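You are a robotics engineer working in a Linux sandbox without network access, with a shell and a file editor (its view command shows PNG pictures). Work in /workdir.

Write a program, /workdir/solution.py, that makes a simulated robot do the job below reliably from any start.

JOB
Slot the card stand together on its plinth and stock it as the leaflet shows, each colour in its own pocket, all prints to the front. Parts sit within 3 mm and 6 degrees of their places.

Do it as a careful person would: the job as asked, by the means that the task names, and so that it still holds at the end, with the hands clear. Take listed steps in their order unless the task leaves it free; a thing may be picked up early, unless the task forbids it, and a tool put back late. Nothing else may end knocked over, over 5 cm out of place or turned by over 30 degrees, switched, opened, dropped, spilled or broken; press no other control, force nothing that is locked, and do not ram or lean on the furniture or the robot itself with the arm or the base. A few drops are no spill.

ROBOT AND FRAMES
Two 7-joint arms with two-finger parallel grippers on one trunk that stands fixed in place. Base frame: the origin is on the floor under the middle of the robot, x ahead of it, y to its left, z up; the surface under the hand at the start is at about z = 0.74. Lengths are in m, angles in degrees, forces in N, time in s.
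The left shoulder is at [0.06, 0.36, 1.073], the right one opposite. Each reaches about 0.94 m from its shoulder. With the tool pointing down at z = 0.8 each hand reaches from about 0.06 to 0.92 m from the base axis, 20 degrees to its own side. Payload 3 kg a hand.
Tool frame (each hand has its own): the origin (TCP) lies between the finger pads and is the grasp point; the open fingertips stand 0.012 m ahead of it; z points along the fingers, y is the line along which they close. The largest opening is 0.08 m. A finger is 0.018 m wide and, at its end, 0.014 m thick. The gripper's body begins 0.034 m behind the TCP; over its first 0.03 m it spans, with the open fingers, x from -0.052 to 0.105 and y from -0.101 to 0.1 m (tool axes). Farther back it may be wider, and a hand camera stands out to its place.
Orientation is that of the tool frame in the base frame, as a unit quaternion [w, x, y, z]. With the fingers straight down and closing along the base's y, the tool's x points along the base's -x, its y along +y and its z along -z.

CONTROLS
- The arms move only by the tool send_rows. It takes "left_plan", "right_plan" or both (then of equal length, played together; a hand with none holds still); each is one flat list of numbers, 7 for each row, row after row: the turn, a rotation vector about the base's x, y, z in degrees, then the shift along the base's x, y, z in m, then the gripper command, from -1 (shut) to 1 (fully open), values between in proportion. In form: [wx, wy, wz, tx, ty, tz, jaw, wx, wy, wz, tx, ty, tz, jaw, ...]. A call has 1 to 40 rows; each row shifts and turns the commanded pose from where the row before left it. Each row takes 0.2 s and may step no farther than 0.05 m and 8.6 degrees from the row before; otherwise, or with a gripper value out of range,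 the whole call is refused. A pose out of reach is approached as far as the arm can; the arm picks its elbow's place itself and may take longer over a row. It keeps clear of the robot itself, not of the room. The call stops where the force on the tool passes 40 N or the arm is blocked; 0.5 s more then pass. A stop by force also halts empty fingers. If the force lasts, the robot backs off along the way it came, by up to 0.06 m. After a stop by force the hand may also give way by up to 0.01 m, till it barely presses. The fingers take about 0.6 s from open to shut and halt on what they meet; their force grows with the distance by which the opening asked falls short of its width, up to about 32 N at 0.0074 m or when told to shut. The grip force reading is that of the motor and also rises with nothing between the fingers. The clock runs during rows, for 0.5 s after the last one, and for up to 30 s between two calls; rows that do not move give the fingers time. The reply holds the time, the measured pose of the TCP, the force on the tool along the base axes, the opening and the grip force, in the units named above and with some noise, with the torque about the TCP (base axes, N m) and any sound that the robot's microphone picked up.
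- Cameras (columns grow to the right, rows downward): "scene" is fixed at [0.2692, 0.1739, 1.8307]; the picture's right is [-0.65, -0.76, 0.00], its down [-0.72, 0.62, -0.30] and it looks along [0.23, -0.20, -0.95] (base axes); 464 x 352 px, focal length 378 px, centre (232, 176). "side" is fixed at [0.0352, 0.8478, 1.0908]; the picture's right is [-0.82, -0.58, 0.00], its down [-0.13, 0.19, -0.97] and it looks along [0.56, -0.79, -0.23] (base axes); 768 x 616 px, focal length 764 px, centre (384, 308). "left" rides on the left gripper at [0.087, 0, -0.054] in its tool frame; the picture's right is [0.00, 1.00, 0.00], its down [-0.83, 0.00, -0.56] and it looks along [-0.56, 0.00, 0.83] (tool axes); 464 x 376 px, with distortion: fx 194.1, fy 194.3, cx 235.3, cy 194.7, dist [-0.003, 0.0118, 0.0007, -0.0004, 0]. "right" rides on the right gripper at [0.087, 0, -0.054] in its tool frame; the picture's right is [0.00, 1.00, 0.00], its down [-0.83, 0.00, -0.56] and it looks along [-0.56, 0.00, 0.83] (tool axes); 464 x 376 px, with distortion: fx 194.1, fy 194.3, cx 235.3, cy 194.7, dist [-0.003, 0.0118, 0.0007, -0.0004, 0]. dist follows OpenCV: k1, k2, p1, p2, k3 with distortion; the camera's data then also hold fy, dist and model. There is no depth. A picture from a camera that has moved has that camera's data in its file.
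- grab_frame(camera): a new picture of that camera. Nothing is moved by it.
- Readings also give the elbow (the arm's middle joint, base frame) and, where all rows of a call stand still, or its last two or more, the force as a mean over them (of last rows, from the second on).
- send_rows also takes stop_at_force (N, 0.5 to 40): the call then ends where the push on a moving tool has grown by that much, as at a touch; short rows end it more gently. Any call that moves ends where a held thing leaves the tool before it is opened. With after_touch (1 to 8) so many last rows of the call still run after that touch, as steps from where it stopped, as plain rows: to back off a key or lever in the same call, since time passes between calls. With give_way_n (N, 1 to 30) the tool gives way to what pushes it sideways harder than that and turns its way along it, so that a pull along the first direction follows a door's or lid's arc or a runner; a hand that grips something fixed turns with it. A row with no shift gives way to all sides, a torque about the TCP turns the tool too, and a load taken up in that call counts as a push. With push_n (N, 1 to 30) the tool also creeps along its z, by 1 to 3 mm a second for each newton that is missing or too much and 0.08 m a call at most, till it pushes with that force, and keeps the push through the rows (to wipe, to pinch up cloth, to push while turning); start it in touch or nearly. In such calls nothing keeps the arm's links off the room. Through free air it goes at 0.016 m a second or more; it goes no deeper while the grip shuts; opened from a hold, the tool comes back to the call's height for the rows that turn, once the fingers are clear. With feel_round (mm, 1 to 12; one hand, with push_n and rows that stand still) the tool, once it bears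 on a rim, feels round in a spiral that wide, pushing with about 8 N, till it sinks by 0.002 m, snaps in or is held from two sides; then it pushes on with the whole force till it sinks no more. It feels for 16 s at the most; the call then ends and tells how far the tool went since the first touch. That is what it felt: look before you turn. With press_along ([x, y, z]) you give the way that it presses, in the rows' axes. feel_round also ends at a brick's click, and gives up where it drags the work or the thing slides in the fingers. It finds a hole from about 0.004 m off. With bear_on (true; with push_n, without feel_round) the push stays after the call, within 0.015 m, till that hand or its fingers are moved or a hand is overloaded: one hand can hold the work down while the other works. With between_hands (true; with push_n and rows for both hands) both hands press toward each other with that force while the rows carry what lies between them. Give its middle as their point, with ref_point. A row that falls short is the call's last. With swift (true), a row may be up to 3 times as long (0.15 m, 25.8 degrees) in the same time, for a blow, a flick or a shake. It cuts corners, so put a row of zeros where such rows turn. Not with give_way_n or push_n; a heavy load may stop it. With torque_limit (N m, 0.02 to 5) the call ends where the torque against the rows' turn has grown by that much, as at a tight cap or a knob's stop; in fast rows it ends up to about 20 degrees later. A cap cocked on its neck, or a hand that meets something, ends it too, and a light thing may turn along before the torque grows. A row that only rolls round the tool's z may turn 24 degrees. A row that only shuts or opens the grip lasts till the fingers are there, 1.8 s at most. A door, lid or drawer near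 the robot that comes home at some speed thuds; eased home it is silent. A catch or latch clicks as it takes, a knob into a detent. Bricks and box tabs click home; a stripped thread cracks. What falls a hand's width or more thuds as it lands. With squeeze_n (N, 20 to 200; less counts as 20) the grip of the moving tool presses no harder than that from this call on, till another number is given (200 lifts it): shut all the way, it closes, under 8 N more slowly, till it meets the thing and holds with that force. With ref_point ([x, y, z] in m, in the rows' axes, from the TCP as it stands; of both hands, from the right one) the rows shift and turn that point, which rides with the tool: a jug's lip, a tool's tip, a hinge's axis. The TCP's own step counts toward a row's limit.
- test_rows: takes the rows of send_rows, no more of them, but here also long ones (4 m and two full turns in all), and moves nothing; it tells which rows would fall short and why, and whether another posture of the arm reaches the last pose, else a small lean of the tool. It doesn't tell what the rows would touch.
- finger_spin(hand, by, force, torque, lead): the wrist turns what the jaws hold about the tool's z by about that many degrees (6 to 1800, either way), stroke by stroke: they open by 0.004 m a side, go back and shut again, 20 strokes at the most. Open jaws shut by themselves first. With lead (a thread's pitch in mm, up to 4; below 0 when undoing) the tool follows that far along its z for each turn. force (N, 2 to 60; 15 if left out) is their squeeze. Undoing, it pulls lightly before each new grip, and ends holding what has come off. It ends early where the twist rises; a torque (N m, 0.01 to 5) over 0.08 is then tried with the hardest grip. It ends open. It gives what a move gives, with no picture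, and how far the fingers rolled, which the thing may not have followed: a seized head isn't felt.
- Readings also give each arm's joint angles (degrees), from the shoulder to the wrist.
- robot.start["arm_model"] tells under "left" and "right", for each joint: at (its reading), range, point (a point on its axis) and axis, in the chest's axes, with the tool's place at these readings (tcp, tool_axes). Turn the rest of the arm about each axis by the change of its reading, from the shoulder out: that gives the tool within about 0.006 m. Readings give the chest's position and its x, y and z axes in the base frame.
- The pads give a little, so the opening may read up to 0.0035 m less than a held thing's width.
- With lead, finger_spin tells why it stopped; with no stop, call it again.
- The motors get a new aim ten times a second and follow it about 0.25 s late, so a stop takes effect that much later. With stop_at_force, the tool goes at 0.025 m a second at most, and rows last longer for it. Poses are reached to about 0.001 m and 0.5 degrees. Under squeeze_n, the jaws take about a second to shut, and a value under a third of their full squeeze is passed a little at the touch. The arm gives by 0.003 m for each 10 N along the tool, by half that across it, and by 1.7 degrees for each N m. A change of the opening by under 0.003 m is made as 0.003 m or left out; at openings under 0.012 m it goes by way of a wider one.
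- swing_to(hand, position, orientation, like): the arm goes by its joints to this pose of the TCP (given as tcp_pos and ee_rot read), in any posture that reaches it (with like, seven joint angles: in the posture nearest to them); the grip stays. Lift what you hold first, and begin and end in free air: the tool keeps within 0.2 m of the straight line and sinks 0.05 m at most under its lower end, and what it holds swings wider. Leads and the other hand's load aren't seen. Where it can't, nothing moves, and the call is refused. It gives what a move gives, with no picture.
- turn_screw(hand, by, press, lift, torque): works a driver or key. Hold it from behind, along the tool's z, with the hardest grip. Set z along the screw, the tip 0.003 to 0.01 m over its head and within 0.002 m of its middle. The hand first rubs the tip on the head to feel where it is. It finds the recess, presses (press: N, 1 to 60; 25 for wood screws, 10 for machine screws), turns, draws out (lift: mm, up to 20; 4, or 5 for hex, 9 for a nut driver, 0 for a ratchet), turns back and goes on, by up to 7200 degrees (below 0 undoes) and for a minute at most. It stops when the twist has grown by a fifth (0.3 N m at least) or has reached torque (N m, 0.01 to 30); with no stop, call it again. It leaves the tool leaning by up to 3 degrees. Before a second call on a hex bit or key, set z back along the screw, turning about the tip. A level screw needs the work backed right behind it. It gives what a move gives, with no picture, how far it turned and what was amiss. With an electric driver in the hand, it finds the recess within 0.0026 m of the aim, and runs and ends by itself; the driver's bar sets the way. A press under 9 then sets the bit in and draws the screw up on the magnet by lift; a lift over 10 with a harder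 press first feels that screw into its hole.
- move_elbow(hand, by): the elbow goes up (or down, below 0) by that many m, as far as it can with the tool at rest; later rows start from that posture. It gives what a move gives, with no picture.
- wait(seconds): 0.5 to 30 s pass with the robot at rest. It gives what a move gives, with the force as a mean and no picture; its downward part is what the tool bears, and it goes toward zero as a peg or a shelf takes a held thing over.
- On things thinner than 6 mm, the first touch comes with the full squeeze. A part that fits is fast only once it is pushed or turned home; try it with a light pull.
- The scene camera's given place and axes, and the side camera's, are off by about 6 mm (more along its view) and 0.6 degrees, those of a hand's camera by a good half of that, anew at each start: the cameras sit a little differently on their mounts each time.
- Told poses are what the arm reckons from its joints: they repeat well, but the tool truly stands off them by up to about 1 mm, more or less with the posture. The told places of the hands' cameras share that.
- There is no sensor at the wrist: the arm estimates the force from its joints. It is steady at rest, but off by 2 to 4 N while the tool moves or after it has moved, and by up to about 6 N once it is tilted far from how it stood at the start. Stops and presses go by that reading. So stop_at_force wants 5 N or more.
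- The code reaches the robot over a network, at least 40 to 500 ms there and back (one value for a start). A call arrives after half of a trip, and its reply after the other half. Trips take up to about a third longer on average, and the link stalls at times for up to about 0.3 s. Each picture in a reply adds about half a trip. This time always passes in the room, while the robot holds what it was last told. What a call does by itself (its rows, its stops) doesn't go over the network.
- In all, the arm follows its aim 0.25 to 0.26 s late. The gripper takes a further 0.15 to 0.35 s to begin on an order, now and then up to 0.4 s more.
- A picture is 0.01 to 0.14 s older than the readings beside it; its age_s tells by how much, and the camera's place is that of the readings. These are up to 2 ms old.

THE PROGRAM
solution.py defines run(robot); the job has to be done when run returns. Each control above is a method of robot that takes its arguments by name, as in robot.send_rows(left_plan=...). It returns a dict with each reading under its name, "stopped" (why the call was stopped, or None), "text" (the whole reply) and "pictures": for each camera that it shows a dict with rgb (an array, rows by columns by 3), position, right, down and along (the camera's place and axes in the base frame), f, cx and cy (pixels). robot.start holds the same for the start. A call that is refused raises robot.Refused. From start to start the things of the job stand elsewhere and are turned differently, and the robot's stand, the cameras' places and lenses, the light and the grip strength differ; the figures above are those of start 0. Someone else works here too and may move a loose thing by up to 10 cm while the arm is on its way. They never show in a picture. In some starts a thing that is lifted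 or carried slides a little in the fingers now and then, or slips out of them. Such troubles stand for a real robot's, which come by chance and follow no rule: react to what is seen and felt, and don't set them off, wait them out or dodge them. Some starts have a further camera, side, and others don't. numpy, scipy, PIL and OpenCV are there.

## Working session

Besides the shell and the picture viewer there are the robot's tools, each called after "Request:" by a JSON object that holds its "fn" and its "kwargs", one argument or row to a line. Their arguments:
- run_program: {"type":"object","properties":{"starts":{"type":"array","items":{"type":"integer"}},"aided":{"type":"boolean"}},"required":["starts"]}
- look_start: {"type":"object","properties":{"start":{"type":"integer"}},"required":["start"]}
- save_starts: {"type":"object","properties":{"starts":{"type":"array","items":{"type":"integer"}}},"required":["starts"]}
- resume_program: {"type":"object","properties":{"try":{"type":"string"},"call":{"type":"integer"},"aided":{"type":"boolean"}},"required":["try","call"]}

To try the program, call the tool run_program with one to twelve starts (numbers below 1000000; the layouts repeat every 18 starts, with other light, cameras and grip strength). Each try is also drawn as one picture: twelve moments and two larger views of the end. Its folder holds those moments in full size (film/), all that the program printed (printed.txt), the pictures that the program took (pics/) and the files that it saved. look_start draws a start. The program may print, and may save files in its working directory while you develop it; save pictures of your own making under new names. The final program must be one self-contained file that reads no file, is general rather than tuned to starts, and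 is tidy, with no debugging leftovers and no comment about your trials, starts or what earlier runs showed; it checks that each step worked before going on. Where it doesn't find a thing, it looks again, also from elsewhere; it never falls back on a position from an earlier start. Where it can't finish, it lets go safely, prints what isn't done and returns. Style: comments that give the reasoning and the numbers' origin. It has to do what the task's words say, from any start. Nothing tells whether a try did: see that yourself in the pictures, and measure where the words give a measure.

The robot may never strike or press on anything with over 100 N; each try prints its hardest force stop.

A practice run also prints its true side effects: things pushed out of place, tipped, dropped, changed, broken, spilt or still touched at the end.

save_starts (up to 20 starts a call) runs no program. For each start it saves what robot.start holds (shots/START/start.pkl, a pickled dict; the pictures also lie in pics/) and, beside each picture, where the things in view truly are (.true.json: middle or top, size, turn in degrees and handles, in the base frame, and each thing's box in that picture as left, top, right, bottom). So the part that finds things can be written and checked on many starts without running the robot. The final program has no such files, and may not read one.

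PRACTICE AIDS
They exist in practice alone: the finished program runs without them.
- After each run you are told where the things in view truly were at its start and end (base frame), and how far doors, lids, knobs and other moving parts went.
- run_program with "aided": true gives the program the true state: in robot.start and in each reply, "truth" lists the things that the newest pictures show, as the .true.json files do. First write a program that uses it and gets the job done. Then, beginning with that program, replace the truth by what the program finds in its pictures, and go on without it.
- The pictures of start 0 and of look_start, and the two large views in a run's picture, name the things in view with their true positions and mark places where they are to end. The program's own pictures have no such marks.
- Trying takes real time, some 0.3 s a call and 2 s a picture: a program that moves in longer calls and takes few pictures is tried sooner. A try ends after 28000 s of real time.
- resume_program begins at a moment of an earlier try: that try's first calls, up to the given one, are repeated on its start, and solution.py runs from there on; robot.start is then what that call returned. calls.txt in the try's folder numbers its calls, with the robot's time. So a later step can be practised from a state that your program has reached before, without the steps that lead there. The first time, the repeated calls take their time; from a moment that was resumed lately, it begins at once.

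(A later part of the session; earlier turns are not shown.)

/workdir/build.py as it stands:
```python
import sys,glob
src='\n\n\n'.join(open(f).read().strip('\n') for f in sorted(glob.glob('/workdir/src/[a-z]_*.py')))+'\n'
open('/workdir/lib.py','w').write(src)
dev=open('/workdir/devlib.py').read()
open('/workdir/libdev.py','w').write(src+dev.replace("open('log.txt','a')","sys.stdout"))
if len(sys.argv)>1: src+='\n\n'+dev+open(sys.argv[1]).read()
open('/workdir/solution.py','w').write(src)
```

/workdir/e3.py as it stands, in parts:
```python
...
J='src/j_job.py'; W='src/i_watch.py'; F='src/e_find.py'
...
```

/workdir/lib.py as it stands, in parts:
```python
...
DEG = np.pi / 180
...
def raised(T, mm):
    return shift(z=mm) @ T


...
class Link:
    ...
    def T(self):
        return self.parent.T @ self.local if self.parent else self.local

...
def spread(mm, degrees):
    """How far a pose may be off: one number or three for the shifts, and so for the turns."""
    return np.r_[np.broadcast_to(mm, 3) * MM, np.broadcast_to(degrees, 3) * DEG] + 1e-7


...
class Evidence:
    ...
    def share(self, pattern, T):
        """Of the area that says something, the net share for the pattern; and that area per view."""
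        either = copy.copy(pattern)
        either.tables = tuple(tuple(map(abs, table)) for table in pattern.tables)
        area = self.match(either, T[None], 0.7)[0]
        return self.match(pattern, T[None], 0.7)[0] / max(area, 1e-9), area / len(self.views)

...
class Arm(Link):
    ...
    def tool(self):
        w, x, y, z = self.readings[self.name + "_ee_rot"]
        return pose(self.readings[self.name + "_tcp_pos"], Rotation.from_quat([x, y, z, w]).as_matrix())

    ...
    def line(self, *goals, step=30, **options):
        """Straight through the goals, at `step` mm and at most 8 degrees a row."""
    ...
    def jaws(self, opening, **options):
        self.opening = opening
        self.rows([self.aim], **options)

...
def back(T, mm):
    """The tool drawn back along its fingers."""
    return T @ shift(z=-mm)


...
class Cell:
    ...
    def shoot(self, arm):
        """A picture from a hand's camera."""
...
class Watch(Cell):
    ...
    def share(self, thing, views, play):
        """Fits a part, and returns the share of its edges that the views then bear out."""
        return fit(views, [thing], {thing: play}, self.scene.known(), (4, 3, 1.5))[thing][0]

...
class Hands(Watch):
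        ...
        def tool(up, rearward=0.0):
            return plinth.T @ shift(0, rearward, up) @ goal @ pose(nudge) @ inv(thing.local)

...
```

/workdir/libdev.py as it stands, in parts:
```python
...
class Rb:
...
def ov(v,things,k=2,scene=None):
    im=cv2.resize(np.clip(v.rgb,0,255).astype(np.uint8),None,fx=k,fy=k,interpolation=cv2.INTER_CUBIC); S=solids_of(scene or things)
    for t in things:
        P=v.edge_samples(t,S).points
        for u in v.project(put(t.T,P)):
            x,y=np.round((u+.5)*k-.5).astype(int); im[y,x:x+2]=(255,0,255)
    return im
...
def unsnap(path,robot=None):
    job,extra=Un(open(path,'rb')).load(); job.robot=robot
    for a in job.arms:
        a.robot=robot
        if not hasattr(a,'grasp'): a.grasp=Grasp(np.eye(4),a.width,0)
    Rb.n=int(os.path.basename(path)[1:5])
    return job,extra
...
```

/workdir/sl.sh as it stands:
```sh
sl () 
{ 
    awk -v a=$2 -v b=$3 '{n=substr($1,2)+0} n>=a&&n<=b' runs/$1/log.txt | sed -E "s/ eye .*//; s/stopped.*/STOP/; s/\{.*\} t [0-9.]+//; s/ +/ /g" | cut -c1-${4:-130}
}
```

```bash
cd /workdir && . ./sl.sh; sl 043_start85 226 275 170; grep -n "BEFORE RELEASE" runs/043_start85/log.txt | cut -c1-170
```

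```text
[227] fit 2 cheek 2:0.86/201 | cheek 2[ 1.1 -0.24 1.18 -0.11 -0.93 -0.99]
[227] fit 2 cheek 2:0.88/200 | cheek 2[ 0.01 -0.01 0. -0.01 -0.03 -0.04]
[227] BEFORE RELEASE 0.875 [ 1.11 -0.25 1.18 -0.12 -0.96 -1.03] up [57.28 1.06 -1.01] low -0.8192974923391105
[228] send_ l 1 t 429.8 [741.2 497.6 752.6] F [-0.9, 0.6, 3.0] gap 57.0 
[229] send_ l 4 t 431.3 [740.6 495.4 807.2] F [0.3, -0.3, 0.9] gap 57.0 
[229] ADVANCE cheek 2
[229] inspect cheek 2 left
[230] swing l 0 t 433.5 [768.7 488.9 866.1] F [0.5, 1.4, 2.1] gap 57.0 
[231] send_ l 1 t 434.8 [768.8 488.5 866.4] F [1.0, 1.3, 1.9] gap 79.9 
[233] swing l 0 t 437.6 [716. 533.4 856.1] F [2.8, -1.2, 1.1] gap 79.9 
[234] fit 2 cheek 2:0.83/271 | cheek 2[ 0.01 -0.31 0.22 0.19 0.01 -0.01]
[234] fit 2 cheek 2:0.97/273 | cheek 2[ 0.38 0.7 0.02 -0.26 0.33 -0.32]
[234] fit 2 cheek 2:0.81/274 | cheek 2[ 0.01 0.02 0. -0.03 0.01 -0.01]
[234] fit 2 cheek 2:0.81/274 | cheek 2[ 0.01 0.02 0. -0.03 0.01 -0.01]
[234] pick cheek 2 left cost 6.4 w 47 open 65 at [14.5 44.45 80. ] dir [-0.79 0. -0.62] lean [-0.01 0.62 -0.79]
[235] swing l 0 t 441.3 [741.6 464.8 800.4] F [0.0, 2.3, 0.4] gap 79.9 
[236] fit 1 cheek 2:0.98/168 | cheek 2[ 0. 0.56 -0.44 -0.29 0. 0. ]
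[236] fit 3 cheek 2:0.95/442 | cheek 2[ 0.02 0.56 -0.18 -0.15 0.01 -0.01]
[237] send_ l 1 t 442.9 [741.6 464.4 800.3] F [0.3, 2.6, 0.2] gap 64.9 
[238] send_ l 1 t 443.8 [741.1 474.7 789.2] F [0.3, 2.2, 1.0] gap 64.9 
[239] send_ l 15 [740.8 500.9 754.9] F [-1.2, 2.3, 2.0] gap 64.9 STOP
[240] send_ l 1 t 448.7 [740.8 500.8 754.9] F [-1.1, 2.3, 1.8] gap 64.9 
[241] send_ l 1 [740.9 500.6 754.9] F [-1.2, 2.3, 1.8] gap 46.0 
[242] send_ l 5 t 452.1 [740.7 500.5 794.6] F [0.9, 4.3, 1.1] gap 46.0 
[242] SETDOWN cheek 2 [0.8 0.41 0.74] [0. 0. 1.]
[243] swing l 0 t 455.9 [754.9 393.1 982.9] F [2.7, -3.7, -1.3] gap 46.0 
[244] send_ l 4 t 457.6 [755.8 392.5 853. ] F [2.7, -3.7, -2.7] gap 46.0 
[245] swing r 0 t 460.5 [ 739.3 -488.6 1048.6] F [-1.4, -1.3, 0.5] gap 80.1 
[246] swing r 0 t 462.3 [ 814.5 -111.1 985.3] F [-0.3, -2.4, 1.2] gap 80.1 
[247] swing r 0 t 464.2 [630.6 266.1 909.4] F [0.9, -0.3, 1.6] gap 80.1 
[251] send_ l 1 t 466.0 [754.4 393.2 847.4] F [3.5, -4.2, -1.3] gap 46.0 
[252] send_ l 19 [755.2 393.8 818.2] F [2.1, -3.2, -0.9] gap 46.0 STOP
[254] fit 2 cheek 2:0.89/256 | cheek 2[ 0.14 0. -0.19 0.09 -0.05 0.03]
[254] fit 2 cheek 2:0.89/257 | cheek 2[ 0.01 -0. 0. 0. -0.01 -0.01]
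[254] BEFORE RELEASE 0.8910505836575876 [ 0.15 0. -0.19 0.1 -0.06 0.03] up [-0.19 0.17 57.3 ] low 0.6565947950860629
[255] send_ l 1 t 472.2 [755.3 393.7 818.1] F [2.3, -3.3, -1.3] gap 57.0 
[256] send_ l 4 t 473.7 [733.1 430.4 851.6] F [3.3, -4.4, -1.5] gap 57.0 
[256] ADVANCE cheek 2
[256] inspect cheek 2 left
[257] swing l 0 t 475.8 [763. 452.2 900.2] F [1.4, -1.9, -0.4] gap 57.0 
[258] send_ l 1 t 477.2 [763. 451.9 900.2] F [1.4, -1.6, -0.7] gap 79.9 
[260] swing r 0 t 480.5 [ 817.5 -138.4 987.1] F [-0.5, -0.8, 0.6] gap 80.1 
[261] swing r 0 t 483.0 [ 734.5 -498.2 1048.5] F [-0.2, -0.3, 1.6] gap 80.1 
[262] swing r 0 t 486.5 [ 229.4 -723. 1099.6] F [-0.6, -1.2, 1.4] gap 80.1 
[263] swing l 0 t 488.4 [783.4 393.2 917.7] F [0.1, 0.3, -0.4] gap 79.9 
[264] fit 2 cheek 2:0.43/223 | cheek 2[-0.51 1.88 0. -0. 0. 2.41]
[264] SEARCH cheek 2
[265] swing l 0 t 490.8 [775.9 543. 937. ] F [1.3, -3.8, -1.2] gap 79.9 
[267] swing l 0 t 493.9 [826.6 404.3 989. ] F [0.7, -0.1, 2.9] gap 79.9 
[269] send_ l 1 t 495.3 [ 826.4 405.2 1012.8] F [0.7, 1.2, 0.0] gap 79.9 
[270] swing l 0 t 499.0 [651.1 279.5 936.4] F [1.6, 1.1, 1.1] gap 79.9 
[271] send_ l 1 t 499.9 [651.3 279.8 912. ] F [1.9, 0.5, 2.3] gap 79.9 
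[272] fit 3 cheek 2:0.91/204 | cheek 2[-0.61 0.97 -0.29 0.51 0.25 0.12]
[272] FIND cheek 2 True (array([825.59, 355.63, 743.44]), array([ 1. , 0. , -0.02]))
[272] fit 3 cheek 2:0.93/206 | cheek 2[ 0. 0.26 -0.01 0.09 0.05 0.07]
[272] fit 3 cheek 2:0.83/204 | cheek 2[ 0. 0.26 -0.01 0.16 0. -0. ]
[272] fit 3 cheek 2:0.94/206 | cheek 2[ 0. 0.48 0.09 0.25 -0. 0. ]
[273] swing l 0 t 503.8 [711. 321.1 843.1] F [1.1, 1.1, 1.3] gap 79.9 
[275] send_ l 2 t 505.4 [710.6 321.2 898. ] F [2.2, 1.5, 1.2] gap 79.9 
84:[227] BEFORE RELEASE 0.875 [ 1.11 -0.25  1.18 -0.12 -0.96 -1.03] up [57.28  1.06 -1.01] low -0.8192974923391105
116:[254] BEFORE RELEASE 0.8910505836575876 [ 0.15  0.   -0.19  0.1  -0.06  0.03] up [-0.19  0.17 57.3 ] low 0.6565947950860629
172:[293] BEFORE RELEASE 0.9666666666666667 [ 0.19 -0.76  0.06 -0.08 -0.14  0.12] up [57.3   0.04  0.16] low 0.16791170833707625
205:[321] BEFORE RELEASE 0.9087136929460581 [-0.49  0.2   0.29  0.16  0.18 -0.02] up [-0.13  0.13 57.3 ] low 0.6574615479719714
261:[364] BEFORE RELEASE 0.9739413680781759 [ 0.13  0.15 -0.54  0.    0.08 -0.14] up [57.29 -0.24  0.36] low 0.11133045871070113
420:[475] BEFORE RELEASE 0.9496402877697842 [-0.17  0.78  1.47  0.69  0.12  0.68] up [-57.29   0.41  -0.13] low 0.13977471024884114
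456:[504] BEFORE RELEASE 0.9641255605381166 [-0.09  0.08  0.13  0.11  0.19 -0.12] up [ 0.16  0.05 57.3 ] low 0.9374495530874993
564:[590] BEFORE RELEASE 0.9105691056910569 [-0.6  -0.43  0.31 -0.14  0.48  0.31] up [-57.29   0.33  -0.69] low 0.07039712429746103
600:[619] BEFORE RELEASE 0.9623430962343096 [-0.83  0.3  -0.47  0.08  0.57  0.02] up [-0.49 -0.15 57.29] low 0.4981221690237847
649:[659] BEFORE RELEASE 0.9203539823008849 [-0.46  0.15  0.24  0.44 -0.89  0.68] up [-57.28   0.6    1.19] low -0.48097508259770105
686:[691] BEFORE RELEASE 0.9841897233201581 [-0.76 -0.33 -0.43 -0.12  0.48  0.22] up [-0.21 -0.22 57.29] low 0.37882859316473727
733:[731] BEFORE RELEASE 0.9130434782608695 [ 0.45  0.23  0.26  0.29 -0.03  0.7 ] up [-57.29   0.6    0.53] low -0.7237508334820841
770:[763] BEFORE RELEASE 0.9490196078431372 [-1.22 -0.15  0.75 -0.05  1.05  0.03] up [-0.76 -0.1  57.29] low 0.803600177753272
855:[827] BEFORE RELEASE 0.868421052631579 [ 0.49  0.11  0.61  0.33 -1.15  0.79] up [-57.27   0.7    1.39] low -0.8100435414016838
891:[858] BEFORE RELEASE 0.953125 [-1.32 -0.31  0.39 -0.22  1.08  0.06] up [-0.57 -0.21 57.29] low 0.7539690023663503
938:[898] BEFORE RELEASE 0.9565217391304348 [-0.33  0.51  0.24  0.26  0.08  0.79] up [-57.29   0.74   0.27] low -0.19586009787397884
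974:[929] BEFORE RELEASE 0.9606299212598425 [-0.94 -0.35 -0.13 -0.03  0.95  0.37] up [-0.88 -0.21 57.29] low 0.5515899546968406
1021:[969] BEFORE RELEASE 0.9292035398230089 [ 0.09  0.35  0.16  0.25 -0.95  0.94] up [-57.28   0.96   0.86] low -0.7398444913940816
1058:[1000] BEFORE RELEASE 0.9798387096774194 [-1.05 -0.08 -0.31  0.01  0.64  0.09] up [-0.48 -0.17 57.29] low 0.4890906773502568
1105:[1040] BEFORE RELEASE 0.9210526315789473 [-0.06  0.31 -0.06  0.13 -0.16  0.69] up [-57.29   0.79   0.51] low -0.6961240203885444
1141:[1071] BEFORE RELEASE 0.9765625 [-0.91  0.13 -0.4  -0.06  0.63  0.26] up [-0.53 -0.21 57.29] low 0.48616980796789555
1188:[1111] BEFORE RELEASE 0.8928571428571429 [-0.77  0.38  0.1   0.46  0.14  0.6 ] up [-57.29   0.71   0.18] low -0.10484861231174758
1258:[1164] BEFORE RELEASE 0.9565217391304348 [-1.3  -0.24  0.48 -0.18  1.02  0.21] up [-0.67 -0.19 57.29] low 0.624238107603925
1305:[1204] BEFORE RELEASE 0.911504424778761 [ 0.1   0.01  0.02  0.08 -1.14  0.83] up [-57.28   0.68   1.32] low -0.7109884803447875
1342:[1236] BEFORE RELEASE 0.96875 [-0.27 -0.42  0.38 -0.2   0.51  0.35] up [-0.33 -0.27 57.29] low 0.5800343651914952
1389:[1276] BEFORE RELEASE 0.9469026548672567 [-0.17  0.02 -0.    0.22 -0.37  0.8 ] up [-57.29   0.7    0.78] low -0.1922841000483455
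1425:[1307] BEFORE RELEASE 0.953125 [-0.71 -0.3  -0.05 -0.13  0.33  0.09] up [-0.15 -0.25 57.3 ] low 0.6269539259995405
1472:[1347] BEFORE RELEASE 0.9310344827586207 [ 0.18  0.27  0.09  0.27 -0.14  0.55] up [-57.29   0.64   0.53] low -0.8374404695474791
1508:[1378] BEFORE RELEASE 0.9367588932806324 [-0.97  0.46  0.03  0.1   0.46 -0.25] up [-0.51 -0.08 57.29] low 0.8388360349498303
1555:[1418] BEFORE RELEASE 0.911504424778761 [-0.67  0.22  0.2   0.38  0.26  0.69] up [-57.29   0.75   0.39] low -0.23059565985628083
1591:[1449] BEFORE RELEASE 0.9723320158102767 [-0.98 -0.3   0.34 -0.03  0.69 -0.08] up [-0.48 -0.11 57.29] low 0.7516078537812554
1638:[1489] BEFORE RELEASE 0.8859649122807017 [-0.05 -0.42  0.5   0.49 -0.76  0.76] up [-57.28   0.77   1.06] low -0.4195506643196456
1674:[1520] BEFORE RELEASE 0.9571984435797666 [-1.   -0.74 -0.22 -0.03  0.7   0.18] up [-0.9  -0.24 57.29] low 0.44756723633920803
1721:[1560] BEFORE RELEASE 0.911504424778761 [ 0.14  0.18  0.43  0.29 -0.49  0.92] up [-57.28   0.77   0.87] low -0.42135420039868254
1757:[1591] BEFORE RELEASE 0.9844357976653697 [-0.8  -0.38  0.46 -0.16  0.71  0.43] up [-0.6  -0.24 57.29] low 0.6009233595163366
```

```bash
cd /workdir && cat src/d_sight.py
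```

```text
# ---------------------------------------------------------------- pictures and exact poses

class Link:
    """A pose that rides on a parent (an arm or another link) or stands in the base frame."""

    def __init__(self, local=None, parent=None):
        self.local, self.parent = local, parent

    @property
    def chain(self):
        return (self.parent.chain if self.parent else []) + [self]

    @property
    def T(self):
        return self.parent.T @ self.local if self.parent else self.local

    def attach(self, parent):
        self.local, self.parent = inv(parent.T) @ self.T if parent else self.T, parent


class Thing(Link):
    def __init__(self, name, shape, colour):
        super().__init__()
        self.name, self.shape, self.colour = name, shape, colour
        self.seat = None   # where it belongs on the plinth, once its turn has come
        self.last = None   # where it was when it was lost from sight
        self.read = False  # whether its print has shown which way is up


def solids_of(things):
    return Solids([(thing.shape.boxes, thing.T) for thing in things])


# Hue (degrees), saturation and value that each material spans once white is balanced, as measured
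# under many lights. The first entry that fits a pixel names it.
KINDS = {"pink": (-58, -4, 0.13, 0.52, 0.22, 2), "red": (-8, 9, 0.4, 1, 0.15, 2),
         "yellow": (45, 68, 0.38, 1, 0.2, 2), "green": (92, 130, 0.26, 1, 0.1, 2),
         "blue": (205, 244, 0.26, 1, 0.08, 2), "purple": (252, 300, 0.22, 1, 0.08, 2),
         "wood": (30, 50, 0.18, 0.62, 0.35, 2), "pale": (28, 66, 0.09, 0.3, 0.6, 2),
         "brown": (8, 30, 0.1, 1, 0.16, 0.85), "mat": (135, 165, 0.24, 0.7, 0.16, 2),
         "teal": (110, 190, 0.1, 0.24, 0.2, 2), "white": (-60, 300, 0, 0.2, 0.33, 2),
         "dark": (-60, 300, 0, 1, 0, 0.33)}
NAMES = list(KINDS) + ["other", "hidden", "print"]
HIDDEN = NAMES.index("hidden")
PACK_COLOURS = tuple(NAMES[:6])
GLEAM = 118  # the dark sign stays under this grey level even where it gleams; wood and card exceed it
GAMMA = 2.1  # of the cameras' grey levels, near that of sRGB


def white_of(rgb):
    """The colour cast: table, leaflet and fingers make near-white the commonest pale colour."""
    pale = rgb[::3, ::3].reshape(-1, 3)
    pale = pale[(pale.max(1) < 250) & (pale.min(1) > 60)]
    casts, cast = np.log(pale[:, ::2] / pale[:, 1:2]), np.array([0.04, -0.05])
    for radius in (0.2, 0.15, 0.1, 0.06, 0.04, 0.04):
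        near = np.linalg.norm(casts - cast, axis=1) < radius
        cast = casts[near].mean(0) if near.any() else cast
    return np.exp([cast[0], 0, cast[1]])


class Mount(Link):
    """What all pictures of a camera share: its error against the told place, and its cast."""

    def __init__(self):
        super().__init__(np.eye(4))
        self.casts = []


Samples = collections.namedtuple("Samples", "points at normals outline")


def beside(samples, at, normals, reach):
    """Which samples have one of these edge pixels within reach, running the same way."""
    across, along = [np.subtract((samples.at * way).sum(1)[:, None], way @ at.T)
                     for way in (samples.normals, samples.normals[:, ::-1] * [1, -1])]
    return ((abs(across) < reach) & (abs(along) < 2.5) & (abs(samples.normals @ normals.T) > 0.8)).any(1)


class View:
    """One picture, freed of its distortion; `robot` holds the boxes of what moves and hides."""

    def __init__(self, picture, mount, robot):
        # The told centre counts from the picture's corner, OpenCV from the first pixel's middle.
        self.focal = np.array([picture["f"], picture.get("fy", picture["f"])])
        self.centre = np.array([picture["cx"], picture["cy"]]) - 0.5
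        K = np.r_[np.c_[np.diag(self.focal), self.centre], [[0, 0, 1]]]
        rgb = np.asarray(picture["rgb"], np.float32)
        self.size = rgb.shape[1::-1]
        maps = cv2.initUndistortRectifyMap(K, np.array(picture.get("dist", [0.0] * 5), float), None, K,
                                           self.size, cv2.CV_32FC1)
        self.rgb = cv2.remap(rgb, *maps, cv2.INTER_CUBIC, borderMode=cv2.BORDER_REPLICATE).clip(0)
        # The lens blurs light, not grey levels; in those a bright part would look 0.9 pixels too wide.
        self.light = (self.rgb / 255) ** GAMMA
        axes = Rotation.from_matrix(np.c_[picture["right"], picture["down"], picture["along"]])
        # The chain from the base frame to the camera; `stand` can take up an error of the arm.
        self.mount = mount
        self.stand = Link(np.eye(4), mount)
        self.base = Link(inv(pose(picture["position"], axes.as_matrix())), self.stand)
        self.robot = robot
        mount.casts.append(white_of(rgb))
        self.cast = np.median(mount.casts, 0)
        balanced = cv2.GaussianBlur(self.rgb, (0, 0), 0.6) / (255 * self.cast)
        hue, sat, val = cv2.split(cv2.cvtColor(balanced.astype(np.float32), cv2.COLOR_RGB2HSV))
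        hue = (hue + 60) % 360 - 60
        fits = [(hue >= a) & (hue <= b) & (sat >= c) & (sat <= d) & (val >= e) & (val <= f)
                for a, b, c, d, e, f in KINDS.values()]
        self.kinds = np.select(fits, range(len(fits)), NAMES.index("other")).astype(np.uint8)
        # Where the mat meets wood, the blur mixes a thin line of the green pack's hue.
        mat, wood = [cv2.dilate(np.uint8(self.shows(*names)), np.ones((5, 5))) > 0
                     for names in (("mat", "teal"), ("wood", "pale", "brown"))]
        self.kinds[self.shows("green") & mat & wood] = NAMES.index("other")

    def shows(self, *names):
        return np.isin(self.kinds, [NAMES.index(name) for name in names])

    @property
    def eye(self):
        return inv(self.base.T)[:3, 3]

    def pixels(self, points):
        """Where points in the camera's frame are seen."""
        return points[..., :2] / np.maximum(points[..., 2:], 0.01) * self.focal + self.centre

    def project(self, points):
        return self.pixels(put(self.base.T, points))

    def cover(self, solids):
        """Mask of the pixels that these boxes cover, and one pixel more."""
        mask = np.zeros(self.kinds.shape, np.uint8)
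        for corners in put(self.base.T, solids.corners):
            if corners[:, 2].max() > 0.02:
                cv2.fillConvexPoly(mask, cv2.convexHull(self.pixels(corners).round().astype(np.int32)), 1)
        return cv2.dilate(mask, np.ones((3, 3))) > 0

    def edge_samples(self, thing, solids):
        """Points on the thing's edges that are in sight, 4 pixels apart."""
        edges, T, eye = thing.shape.edges, thing.T, self.eye
        ends = self.project(put(T, edges[:, :2]))
        run = ends[:, 1] - ends[:, 0]
        length = np.linalg.norm(run, axis=1)
        facing = (np.einsum("nfi,ni->nf", edges[:, 2:], put(inv(T), eye) - edges[:, 0]) > 0).sum(1)
        counts = np.clip(length / 4 - 0.3, 0, 80).astype(int) * (facing > 0)
        edge = np.repeat(np.arange(len(edges)), counts)
        share = np.concatenate([(np.arange(n) + 0.65) / (n + 0.3) for n in counts])
        points = edges[edge, 0] + (edges[edge, 1] - edges[edge, 0]) * share[:, None]
        outside = put(T, points + edges[edge, 2:].sum(1) * 0.3 * MM)
        at = self.project(outside)
        keep = (at > 8).all(1) & (at < np.array(self.size) - 9).all(1) & (put(self.base.T, outside)[:, 2] > 0.03)
        keep[keep] = ~solids.hide(outside[keep], eye) & ~self.robot.hide(outside[keep], eye)
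        edge = edge[keep]
        return Samples(points[keep], at[keep], run[edge, ::-1] * [-1, 1] / length[edge, None], facing[edge] == 1)

    def distinct_samples(self, shown, scene, reach):
        """For each thing shown, the edge points and normals that no other edge runs close beside."""
        solids = solids_of(scene)
        seen = {thing: self.edge_samples(thing, solids) for thing in shown}
        if any(len(samples.at) for samples in seen.values()):
            seen.update({thing: self.edge_samples(thing, solids) for thing in scene if thing not in seen})
        for thing in shown:
            own, others = seen[thing], [samples for other, samples in seen.items() if other is not thing]
            # Of a thing's own edges its outline is the clearer, so only a crease gives way to that.
            doubtful = ~own.outline & beside(own, own.at[own.outline], own.normals[own.outline], max(3, reach + 1))
            if others:
                doubtful |= beside(own, np.concatenate([samples.at for samples in others]),
                                   np.concatenate([samples.normals for samples in others]), min(3, reach + 1))
            if not doubtful.all():
                yield thing, own.points[~doubtful], own.normals[~doubtful]

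    def find_edges(self, at, normals, reach):
        """The sharpest change of colour within reach across each pixel place, and a weight."""
        steps = np.arange(-reach - 1, reach + 1.01, 0.25)
        grid = (at[:, None, None] + normals[:, None, None] * steps[:, None]
                + (normals[:, ::-1] * [1, -1])[:, None, None] * np.linspace(-2, 2, 5)[:, None, None])
        grid = grid.reshape(len(at), -1, 2).astype(np.float32)
        light = cv2.remap(self.light, grid, None, cv2.INTER_CUBIC).reshape(len(at), 5, -1, 3).mean(1)
        # Back to grey levels, by one factor for each profile, which leaves its shape as it is.
        profile = light * 255 / GAMMA / light.mean(1, keepdims=True).clip(0.002) ** (1 - 1 / GAMMA)
        slope, steps = np.linalg.norm(profile[:, 6:] - profile[:, :-6], axis=2), steps[4:-4]
        before, here, after = slope[:, :-2], slope[:, 1:-1], slope[:, 2:]
        merit = here * (here >= before) * (here > after) * np.exp(-0.5 * (steps / (0.7 * reach)) ** 2)
        best = np.arange(len(at)), merit.argmax(1)
        bend = before[best] - 2 * here[best] + after[best] - 1e-9
        offset = steps[best[1]] + 0.125 * np.clip((before[best] - after[best]) / bend, -1, 1)
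        # Grain gives slopes of up to about 6 grey levels; from 30 on an edge is certain.
        return at + normals * offset[:, None], np.clip((here[best] - 6) / 24, 0, 1) * (merit[best] > 0)


def spread(mm, degrees):
    """How far a pose may be off: one number or three for the shifts, and so for the turns."""
    return np.r_[np.broadcast_to(mm, 3) * MM, np.broadcast_to(degrees, 3) * DEG] + 1e-7


def fit(views, shown, free, scene, reaches=(4, 3, 2, 1.5, 1.5)):
    """Moves the links in `free` (each with its spread) until the edges of the things `shown` lie
    on edges in the views; `scene` lists all that can hide them. Returns for each shown thing the
    share of its edge samples that found an edge, and their number."""
    column = {link: 6 * i for i, link in enumerate(free)}
    guess = [inv(link.local) for link in free]
    stiffness = np.concatenate(list(free.values())) ** -2
    for reach in reaches:
        marks = [(view, thing, points, normals, *view.find_edges(view.project(put(thing.T, points)), normals, reach))
                 for view in views for thing, points, normals in view.distinct_samples(shown, scene, reach)]
        for _ in range(3):
            H = np.diag(stiffness)
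            pull = stiffness * np.concatenate([to_twist(G @ link.local) for G, link in zip(guess, free)])
            tally = {thing: np.zeros(2) for thing in shown}
            for view, thing, points, normals, found, weights in marks:
                chain, stages = view.base.chain + thing.chain, []
                for link in chain[::-1]:
                    stages.insert(0, points)
                    points = put(link.local, points)
                miss = ((view.pixels(points) - found) * normals).sum(1)
                scaled = normals * view.focal / points[:, 2:]
                lever = np.c_[scaled, -(scaled * points[:, :2]).sum(1) / points[:, 2]]
                J = np.zeros((len(points), len(pull)))
                for link, stage in zip(chain, stages):
                    lever = lever @ link.local[:3, :3]
                    if link in column:
                        J[:, column[link]:column[link] + 6] = np.c_[lever, np.cross(stage, lever)]
                # Neighbouring samples share their errors, so each counts as good to 0.7 pixels.
                trust = weights / (1 + (miss / (0.3 * reach)) ** 2) / 0.7 ** 2
                H += J.T @ (J * trust[:, None])
                pull += J.T @ (trust * miss)
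                tally[thing] += ((weights > 0.1) & (abs(miss) < 1)).sum(), len(miss)
            for link, move in zip(free, np.linalg.solve(H, -pull).reshape(-1, 6)):
                link.local = link.local @ from_twist(move)
    return {thing: (good / max(count, 1), count) for thing, (good, count) in tally.items()}


def share_of(sights):
    """The share of all their edge samples that fits of several things bore out."""
    return sum(share * count for share, count in sights) / max(sum(count for _, count in sights), 1)
```

```bash
cd /workdir && ls runs/043_start85/s02[0-9]* && sed -n 250,258p runs/043_start85/calls.txt && cat > x10.py <<'EOF'
import json,glob
def run(robot):
    rb=Rb(robot); J,_=unsnap(glob.glob('/workdir/runs/043_start85/s0256_adv*')[0],rb); J.readings.update(robot.start); S=J.scene
    for a in J.arms: a.aim=a.tool; a.opening=round(a.gap)
    A=J.left; A.opening=0; t=S.cheeks[1]; ims=[]
    def look(tag):
        V=[J.shoot(a) for a in J.arms]; b=t.local
        for _ in range(2): sh=J.share(t,V,spread(3,4))
        side=np.sign(t.T[:3,0]@A.tool[:3,2])
        print(tag,'share %.2f'%sh,'lean away %.2f'%(side*-t.T[2,0]/DEG),'pitch %.2f'%(t.T[2,1]/DEG),'pos',t.T[:3,3]*1e3,'gap %.1f'%A.gap,A.readings['left_ft_force'])
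        ims.append(np.vstack([ov(v,[t],1) for v in V]))
    try:
        exec(open('/workdir/exp.py').read())
    except Exception as e: print(traceback.format_exc()[-400:])
    cv2.imwrite('/workdir/v/a.png',np.hstack(ims[-5:])[...,::-1])
EOF
cat > exp.py <<'EOF'
look('start')
A.jaws(57); look('open')
A.line(back(A.aim,55),step=15); look('back')
EOF
python build.py x10.py
```

```text
runs/043_start85/s0203_about.pkl
runs/043_start85/s0203_adv_cheek2.pkl
runs/043_start85/s0211_i_cheek2.pkl
runs/043_start85/s0229_adv_cheek2.pkl
runs/043_start85/s0234_i_cheek2.pkl
runs/043_start85/s0256_adv_cheek2.pkl
runs/043_start85/s0272_about.pkl
runs/043_start85/s0277_i_cheek2.pkl
runs/043_start85/s0295_adv_cheek2.pkl
250 470.6 s grab_frame
251 470.8 s grab_frame
252 472.2 s send_rows
253 473.7 s send_rows
254 475.8 s swing_to
255 477.2 s send_rows
256 477.4 s grab_frame
257 480.5 s swing_to
258 483.0 s swing_to
```

Request:
{"fn": "resume_program", "kwargs": {
  "try": "043_start85",
  "call": 254
}}

```text
start 85: the program ran to its end; ended at 477 s after 8 calls; force stops 1, the hardest at 86 N; side effects: none; picture: runs/044_start85/film.png
truly, at the start (base frame, m): card stand plinth middle [0.516, 0.065, 0.748], turned -90.0 degrees; price sign middle [0.387, 0.319, 0.77], turned -77.0 degrees; low cross board middle [0.431, 0.329, 0.777], turned -77.0 degrees; cross board middle [0.475, 0.339, 0.792], turned -77.0 degrees; cross board middle [0.519, 0.349, 0.792], turned -77.0 degrees; tall cross board middle [0.563, 0.359, 0.797], turned -77.0 degrees; stepped cheek middle [0.607, 0.369, 0.802], turned -77.0 degrees; stepped cheek middle [0.65, 0.378, 0.802], turned -77.0 degrees; pocket shelf middle [0.304, -0.164, 0.774], turned -97.0 degrees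; pocket shelf middle [0.404, -0.21, 0.778], turned -90.0 degrees; pocket shelf middle [0.463, -0.21, 0.778], turned -90.0 degrees; note card pack middle [0.598, -0.399, 0.752], turned -133.0 degrees; note card pack middle [0.701, -0.143, 0.768], turned -89.0 degrees; note card pack middle [0.522, -0.266, 0.798], turned -90.0 degrees; note card pack middle [0.733, -0.25, 0.79], turned 60.0 degrees; note card pack middle [0.578, -0.154, 0.798], turned -90.0 degrees
truly, at the end (base frame, m): card stand plinth middle [0.516, 0.065, 0.748], turned -90.0 degrees; price sign middle [0.387, 0.319, 0.77], turned -77.0 degrees; low cross board middle [0.431, 0.329, 0.777], turned -77.0 degrees; cross board middle [0.475, 0.339, 0.792], turned -77.0 degrees; cross board middle [0.519, 0.349, 0.792], turned -77.0 degrees; tall cross board middle [0.563, 0.359, 0.797], turned -77.0 degrees; stepped cheek middle [0.527, -0.005, 0.799], turned 0.0 degrees; stepped cheek middle [0.791, 0.439, 0.742], turned -138.0 degrees; pocket shelf middle [0.304, -0.164, 0.774], turned -97.0 degrees; pocket shelf middle [0.404, -0.21, 0.778], turned -90.0 degrees; pocket shelf middle [0.463, -0.21, 0.778], turned -90.0 degrees; note card pack middle [0.598, -0.399, 0.752], turned -133.0 degrees; note card pack middle [0.701, -0.143, 0.768], turned -89.0 degrees; note card pack middle [0.522, -0.266, 0.798], turned -90.0 degrees; note card pack middle [0.733, -0.25, 0.79], turned 60.0 degrees; note card pack middle [0.578, -0.154, 0.798], turned -90.0 degrees
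start share 0.25 lean away 0.36 pitch 1.11 pos [798.82 404.06 740.5 ] gap 57.6 [0.6, -2.6, 0.0]
open share 0.27 lean away 0.95 pitch 3.06 pos [796.78 401.98 739.07] gap 57.6 [0.5, -2.5, 0.2]
back share 0.26 lean away 0.52 pitch 3.55 pos [796.25 400.63 736.71] gap 57.6 [1.8, -1.6, -0.8]
```

Request:
{"fn": "resume_program", "kwargs": {
  "try": "043_start85",
  "call": 251
}}

```text
start 85: the program ran to its end; ended at 476 s after 8 calls; force stops 0; side effects: none; picture: runs/045_start85/film.png
truly, at the start (base frame, m): card stand plinth middle [0.516, 0.065, 0.748], turned -90.0 degrees; price sign middle [0.387, 0.319, 0.77], turned -77.0 degrees; low cross board middle [0.431, 0.329, 0.777], turned -77.0 degrees; cross board middle [0.475, 0.339, 0.792], turned -77.0 degrees; cross board middle [0.519, 0.349, 0.792], turned -77.0 degrees; tall cross board middle [0.563, 0.359, 0.797], turned -77.0 degrees; stepped cheek middle [0.607, 0.369, 0.802], turned -77.0 degrees; stepped cheek middle [0.65, 0.378, 0.802], turned -77.0 degrees; pocket shelf middle [0.304, -0.164, 0.774], turned -97.0 degrees; pocket shelf middle [0.404, -0.21, 0.778], turned -90.0 degrees; pocket shelf middle [0.463, -0.21, 0.778], turned -90.0 degrees; note card pack middle [0.598, -0.399, 0.752], turned -133.0 degrees; note card pack middle [0.701, -0.143, 0.768], turned -89.0 degrees; note card pack middle [0.522, -0.266, 0.798], turned -90.0 degrees; note card pack middle [0.733, -0.25, 0.79], turned 60.0 degrees; note card pack middle [0.578, -0.154, 0.798], turned -90.0 degrees
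truly, at the end (base frame, m): card stand plinth middle [0.516, 0.065, 0.748], turned -90.0 degrees; price sign middle [0.387, 0.319, 0.77], turned -77.0 degrees; low cross board middle [0.431, 0.329, 0.777], turned -77.0 degrees; cross board middle [0.475, 0.339, 0.792], turned -77.0 degrees; cross board middle [0.519, 0.349, 0.792], turned -77.0 degrees; tall cross board middle [0.563, 0.359, 0.797], turned -77.0 degrees; stepped cheek middle [0.527, -0.005, 0.799], turned 0.0 degrees; stepped cheek middle [0.77, 0.453, 0.742], turned -149.0 degrees; pocket shelf middle [0.304, -0.164, 0.774], turned -97.0 degrees; pocket shelf middle [0.404, -0.21, 0.778], turned -90.0 degrees; pocket shelf middle [0.463, -0.21, 0.778], turned -90.0 degrees; note card pack middle [0.598, -0.399, 0.752], turned -133.0 degrees; note card pack middle [0.701, -0.143, 0.768], turned -89.0 degrees; note card pack middle [0.522, -0.266, 0.798], turned -90.0 degrees; note card pack middle [0.733, -0.25, 0.79], turned 60.0 degrees; note card pack middle [0.578, -0.154, 0.798], turned -90.0 degrees
start share 0.94 lean away -0.27 pitch -0.02 pos [800.49 404.74 740.76] gap 46.0 [2.4, -3.3, -0.8]
open share 0.93 lean away -3.73 pitch -0.03 pos [800.09 405.51 740.77] gap 57.0 [2.2, -3.3, -1.4]
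back share 0.45 lean away -1.60 pitch -2.05 pos [798.54 408.68 744.69] gap 57.0 [1.6, -3.0, -2.0]
```

View /workdir/v/a.png

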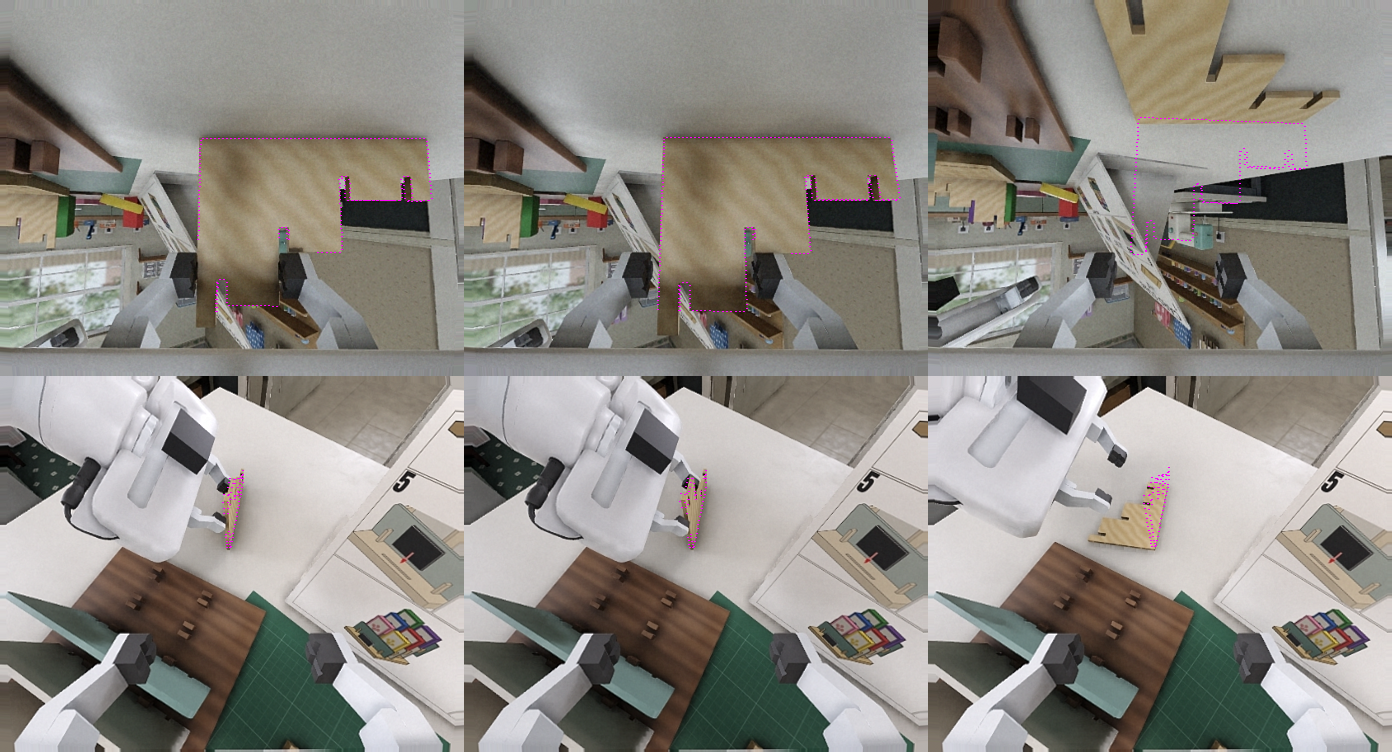

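```bash
cd /workdir && grep -v "fit " runs/044_start85/log.txt | cut -c1-250
```

```text
[259]    send_ l 1  t 473.7 [762.8 452.  900.1] F [0.5, -2.5, 0.2] gap 57.6  stops so far:1, the hardest at 86 N
[262]    send_ l 4  t 475.9 [749.  476.1 947.7] F [1.8, -1.6, -0.8] gap 57.6  stops so far:1, the hardest at 86 N
```

```bash
cd /workdir && cat > exp.py <<'EOF'
look('start')
A.line(raised(A.aim,-1.5)); look('pressed')
A.jaws(0,squeeze_n=20); look('soft')
for g in (49,52,55):
    A.jaws(g); look('open')
rb.wait(seconds=1); look('wait')
A.line(back(A.aim,20),step=3); look('back')
EOF
```

```text
(no output)
```

Request:
{"fn": "resume_program", "kwargs": {
  "try": "043_start85",
  "call": 251
}}

```text
start 85: the program ran to its end; ended at 487 s after 23 calls; force stops 0; side effects: none; picture: runs/046_start85/film.png
truly, at the start (base frame, m): card stand plinth middle [0.516, 0.065, 0.748], turned -90.0 degrees; price sign middle [0.387, 0.319, 0.77], turned -77.0 degrees; low cross board middle [0.431, 0.329, 0.777], turned -77.0 degrees; cross board middle [0.475, 0.339, 0.792], turned -77.0 degrees; cross board middle [0.519, 0.349, 0.792], turned -77.0 degrees; tall cross board middle [0.563, 0.359, 0.797], turned -77.0 degrees; stepped cheek middle [0.607, 0.369, 0.802], turned -77.0 degrees; stepped cheek middle [0.65, 0.378, 0.802], turned -77.0 degrees; pocket shelf middle [0.304, -0.164, 0.774], turned -97.0 degrees; pocket shelf middle [0.404, -0.21, 0.778], turned -90.0 degrees; pocket shelf middle [0.463, -0.21, 0.778], turned -90.0 degrees; note card pack middle [0.598, -0.399, 0.752], turned -133.0 degrees; note card pack middle [0.701, -0.143, 0.768], turned -89.0 degrees; note card pack middle [0.522, -0.266, 0.798], turned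 -90.0 degrees; note card pack middle [0.733, -0.25, 0.79], turned 60.0 degrees; note card pack middle [0.578, -0.154, 0.798], turned -90.0 degrees
truly, at the end (base frame, m): card stand plinth middle [0.516, 0.065, 0.748], turned -90.0 degrees; price sign middle [0.387, 0.319, 0.77], turned -77.0 degrees; low cross board middle [0.431, 0.329, 0.777], turned -77.0 degrees; cross board middle [0.475, 0.339, 0.792], turned -77.0 degrees; cross board middle [0.519, 0.349, 0.792], turned -77.0 degrees; tall cross board middle [0.563, 0.359, 0.797], turned -77.0 degrees; stepped cheek middle [0.527, -0.005, 0.799], turned 0.0 degrees; stepped cheek middle [0.8, 0.406, 0.794], turned -150.0 degrees; pocket shelf middle [0.304, -0.164, 0.774], turned -97.0 degrees; pocket shelf middle [0.404, -0.21, 0.778], turned -90.0 degrees; pocket shelf middle [0.463, -0.21, 0.778], turned -90.0 degrees; note card pack middle [0.598, -0.399, 0.752], turned -133.0 degrees; note card pack middle [0.701, -0.143, 0.768], turned -89.0 degrees; note card pack middle [0.522, -0.266, 0.798], turned -90.0 degrees; note card pack middle [0.733, -0.25, 0.79], turned 60.0 degrees; note card pack middle [0.578, -0.154, 0.798], turned -90.0 degrees
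start share 0.95 lean away -0.18 pitch -0.04 pos [800.68 404.75 740.96] gap 46.0 [2.4, -3.3, -0.8]
pressed share 0.92 lean away -0.74 pitch -0.04 pos [800.43 404.72 740.89] gap 46.0 [1.9, -4.0, 2.5]
soft share 0.93 lean away -0.78 pitch -0.00 pos [800.33 404.74 740.77] gap 46.2 [1.6, -4.1, 2.6]
open share 0.92 lean away -2.57 pitch 0.04 pos [800.45 404.75 740.82] gap 49.3 [2.6, -4.0, -1.5]
open share 0.95 lean away -0.57 pitch 0.03 pos [800.35 405.15 740.79] gap 52.1 [2.6, -3.9, -1.6]
open share 0.94 lean away -0.70 pitch 0.03 pos [800.36 405.16 740.8 ] gap 55.2 [2.4, -3.9, -1.6]
wait share 0.95 lean away -0.60 pitch 0.05 pos [800.3  405.21 740.82] gap 55.2 [2.4, -3.9, -1.6]
back share 0.91 lean away -0.51 pitch 0.01 pos [800.05 405.23 740.83] gap 55.2 [2.3, -4.1, -2.4]
```

```bash
cd /workdir && tail -12 runs/044_start85/calls.txt; tail -10 runs/045_start85/calls.txt; cat runs/044_start85/printed.txt | head; grep -l "stops so far" runs/0[34]*/log.txt | while read f; do echo $f $(grep -o "stops so far:[^N]*N" $f | tail -1); done
```

```text
251 466.9 s grab_frame
252 468.7 s send_rows
253 470.2 s send_rows
254 471.9 s swing_to
255 472.1 s grab_frame
256 472.4 s grab_frame
257 473.7 s send_rows
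258 473.8 s grab_frame
259 474.1 s grab_frame
260 475.9 s send_rows
261 476.1 s grab_frame
262 476.4 s grab_frame
250 470.6 s grab_frame
251 470.9 s grab_frame
252 471.1 s grab_frame
253 471.4 s grab_frame
254 472.8 s send_rows
255 473.0 s grab_frame
256 473.2 s grab_frame
257 475.0 s send_rows
258 475.2 s grab_frame
259 475.4 s grab_frame
start share 0.25 lean away 0.36 pitch 1.11 pos [798.82 404.06 740.5 ] gap 57.6 [0.6, -2.6, 0.0]
open share 0.27 lean away 0.95 pitch 3.06 pos [796.78 401.98 739.07] gap 57.6 [0.5, -2.5, 0.2]
back share 0.26 lean away 0.52 pitch 3.55 pos [796.25 400.63 736.71] gap 57.6 [1.8, -1.6, -0.8]
runs/044_start85/log.txt stops so far:1, the hardest at 86 N
```

View /workdir/runs/044_start85/film.png

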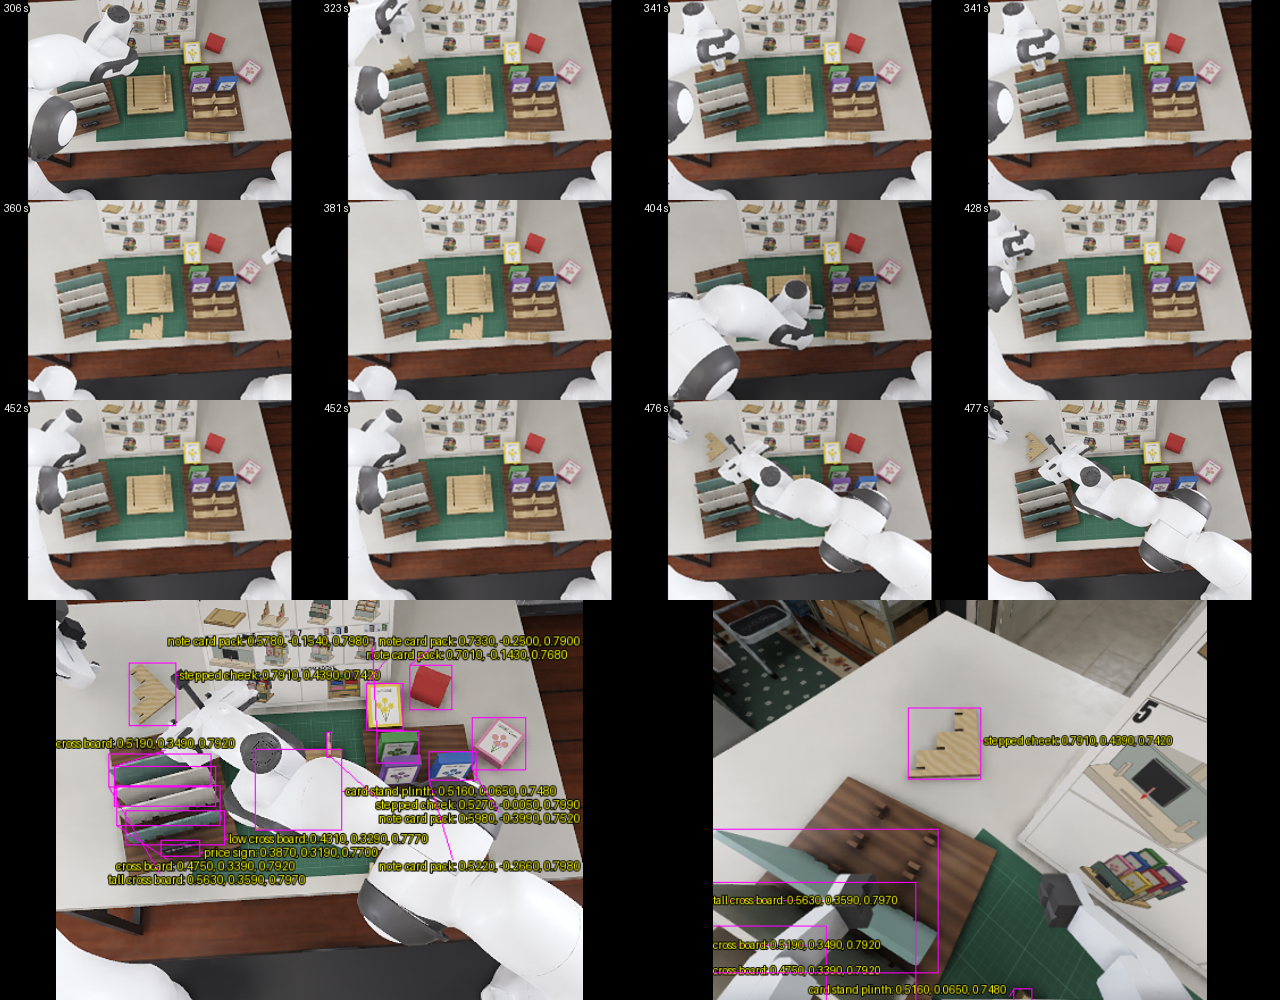

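```bash
cd /workdir && cat > exp.py <<'EOF'
print([ (k,v) for k,v in robot.start.items() if 'stop' in k])
look('start')
A.jaws(57); print([ (k,v) for k,v in J.readings.items() if 'stop' in k])
A.line(back(A.aim,55),step=15); print([ (k,v) for k,v in J.readings.items() if 'stop' in k]); look('back')
EOF
```

```text
(no output)
```

Request:
{"fn": "resume_program", "kwargs": {
  "try": "044_start85",
  "call": 251
}}

```text
start 85: the program ran to its end; ended at 475 s after 6 calls; force stops 0; side effects: none; picture: runs/047_start85/film.png
truly, at the start (base frame, m): card stand plinth middle [0.516, 0.065, 0.748], turned -90.0 degrees; price sign middle [0.387, 0.319, 0.77], turned -77.0 degrees; low cross board middle [0.431, 0.329, 0.777], turned -77.0 degrees; cross board middle [0.475, 0.339, 0.792], turned -77.0 degrees; cross board middle [0.519, 0.349, 0.792], turned -77.0 degrees; tall cross board middle [0.563, 0.359, 0.797], turned -77.0 degrees; stepped cheek middle [0.607, 0.369, 0.802], turned -77.0 degrees; stepped cheek middle [0.65, 0.378, 0.802], turned -77.0 degrees; pocket shelf middle [0.304, -0.164, 0.774], turned -97.0 degrees; pocket shelf middle [0.404, -0.21, 0.778], turned -90.0 degrees; pocket shelf middle [0.463, -0.21, 0.778], turned -90.0 degrees; note card pack middle [0.598, -0.399, 0.752], turned -133.0 degrees; note card pack middle [0.701, -0.143, 0.768], turned -89.0 degrees; note card pack middle [0.522, -0.266, 0.798], turned -90.0 degrees; note card pack middle [0.733, -0.25, 0.79], turned 60.0 degrees; note card pack middle [0.578, -0.154, 0.798], turned -90.0 degrees
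truly, at the end (base frame, m): card stand plinth middle [0.516, 0.065, 0.748], turned -90.0 degrees; price sign middle [0.387, 0.319, 0.77], turned -77.0 degrees; low cross board middle [0.431, 0.329, 0.777], turned -77.0 degrees; cross board middle [0.475, 0.339, 0.792], turned -77.0 degrees; cross board middle [0.519, 0.349, 0.792], turned -77.0 degrees; tall cross board middle [0.563, 0.359, 0.797], turned -77.0 degrees; stepped cheek middle [0.527, -0.005, 0.799], turned 0.0 degrees; stepped cheek middle [0.77, 0.454, 0.742], turned -150.0 degrees; pocket shelf middle [0.304, -0.164, 0.774], turned -97.0 degrees; pocket shelf middle [0.404, -0.21, 0.778], turned -90.0 degrees; pocket shelf middle [0.463, -0.21, 0.778], turned -90.0 degrees; note card pack middle [0.598, -0.399, 0.752], turned -133.0 degrees; note card pack middle [0.701, -0.143, 0.768], turned -89.0 degrees; note card pack middle [0.522, -0.266, 0.798], turned -90.0 degrees; note card pack middle [0.733, -0.25, 0.79], turned 60.0 degrees; note card pack middle [0.578, -0.154, 0.798], turned -90.0 degrees
[('stopped', None)]
start share 0.94 lean away -0.33 pitch -0.05 pos [800.75 404.68 740.93] gap 46.0 [2.4, -3.3, -0.8]
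[('stopped', None), ('stopped in row 13 (left hand)', "the force on the tool changed by as much as was asked; the commanded pose now lies on the row's line, as far along as the tool got"), ('stopped (left hand)', 'the held thing left the tool; the commanded pose is now the measured one'), ('stopped in row 19 (left hand)', "the force on the tool changed by as much as was asked; the commanded pose now lies on the row's line, as far along as the tool got"), ('stopped in row 15 (left hand)', "the force on the tool changed by as much as was asked; the commanded pose now lies on the row's line, as far along as the tool got")]
[('stopped', None), ('stopped in row 13 (left hand)', "the force on the tool changed by as much as was asked; the commanded pose now lies on the row's line, as far along as the tool got"), ('stopped (left hand)', 'the held thing left the tool; the commanded pose is now the measured one'), ('stopped in row 19 (left hand)', "the force on the tool changed by as much as was asked; the commanded pose now lies on the row's line, as far along as the tool got"), ('stopped in row 15 (left hand)', "the force on the tool changed by as much as was asked; the commanded pose now lies on the row's line, as far along as the tool got")]
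back share 0.39 lean away 6.53 pitch -0.00 pos [797.58 408.43 743.14] gap 57.0 [3.8, -3.6, -2.0]
```

```bash
cd /workdir && cat > exp.py <<'EOF'
print([ (k,v) for k,v in robot.start.items() if 'stop' in k], robot.start.get('text','')[:900])
look('start')
EOF
```

```text
(no output)
```

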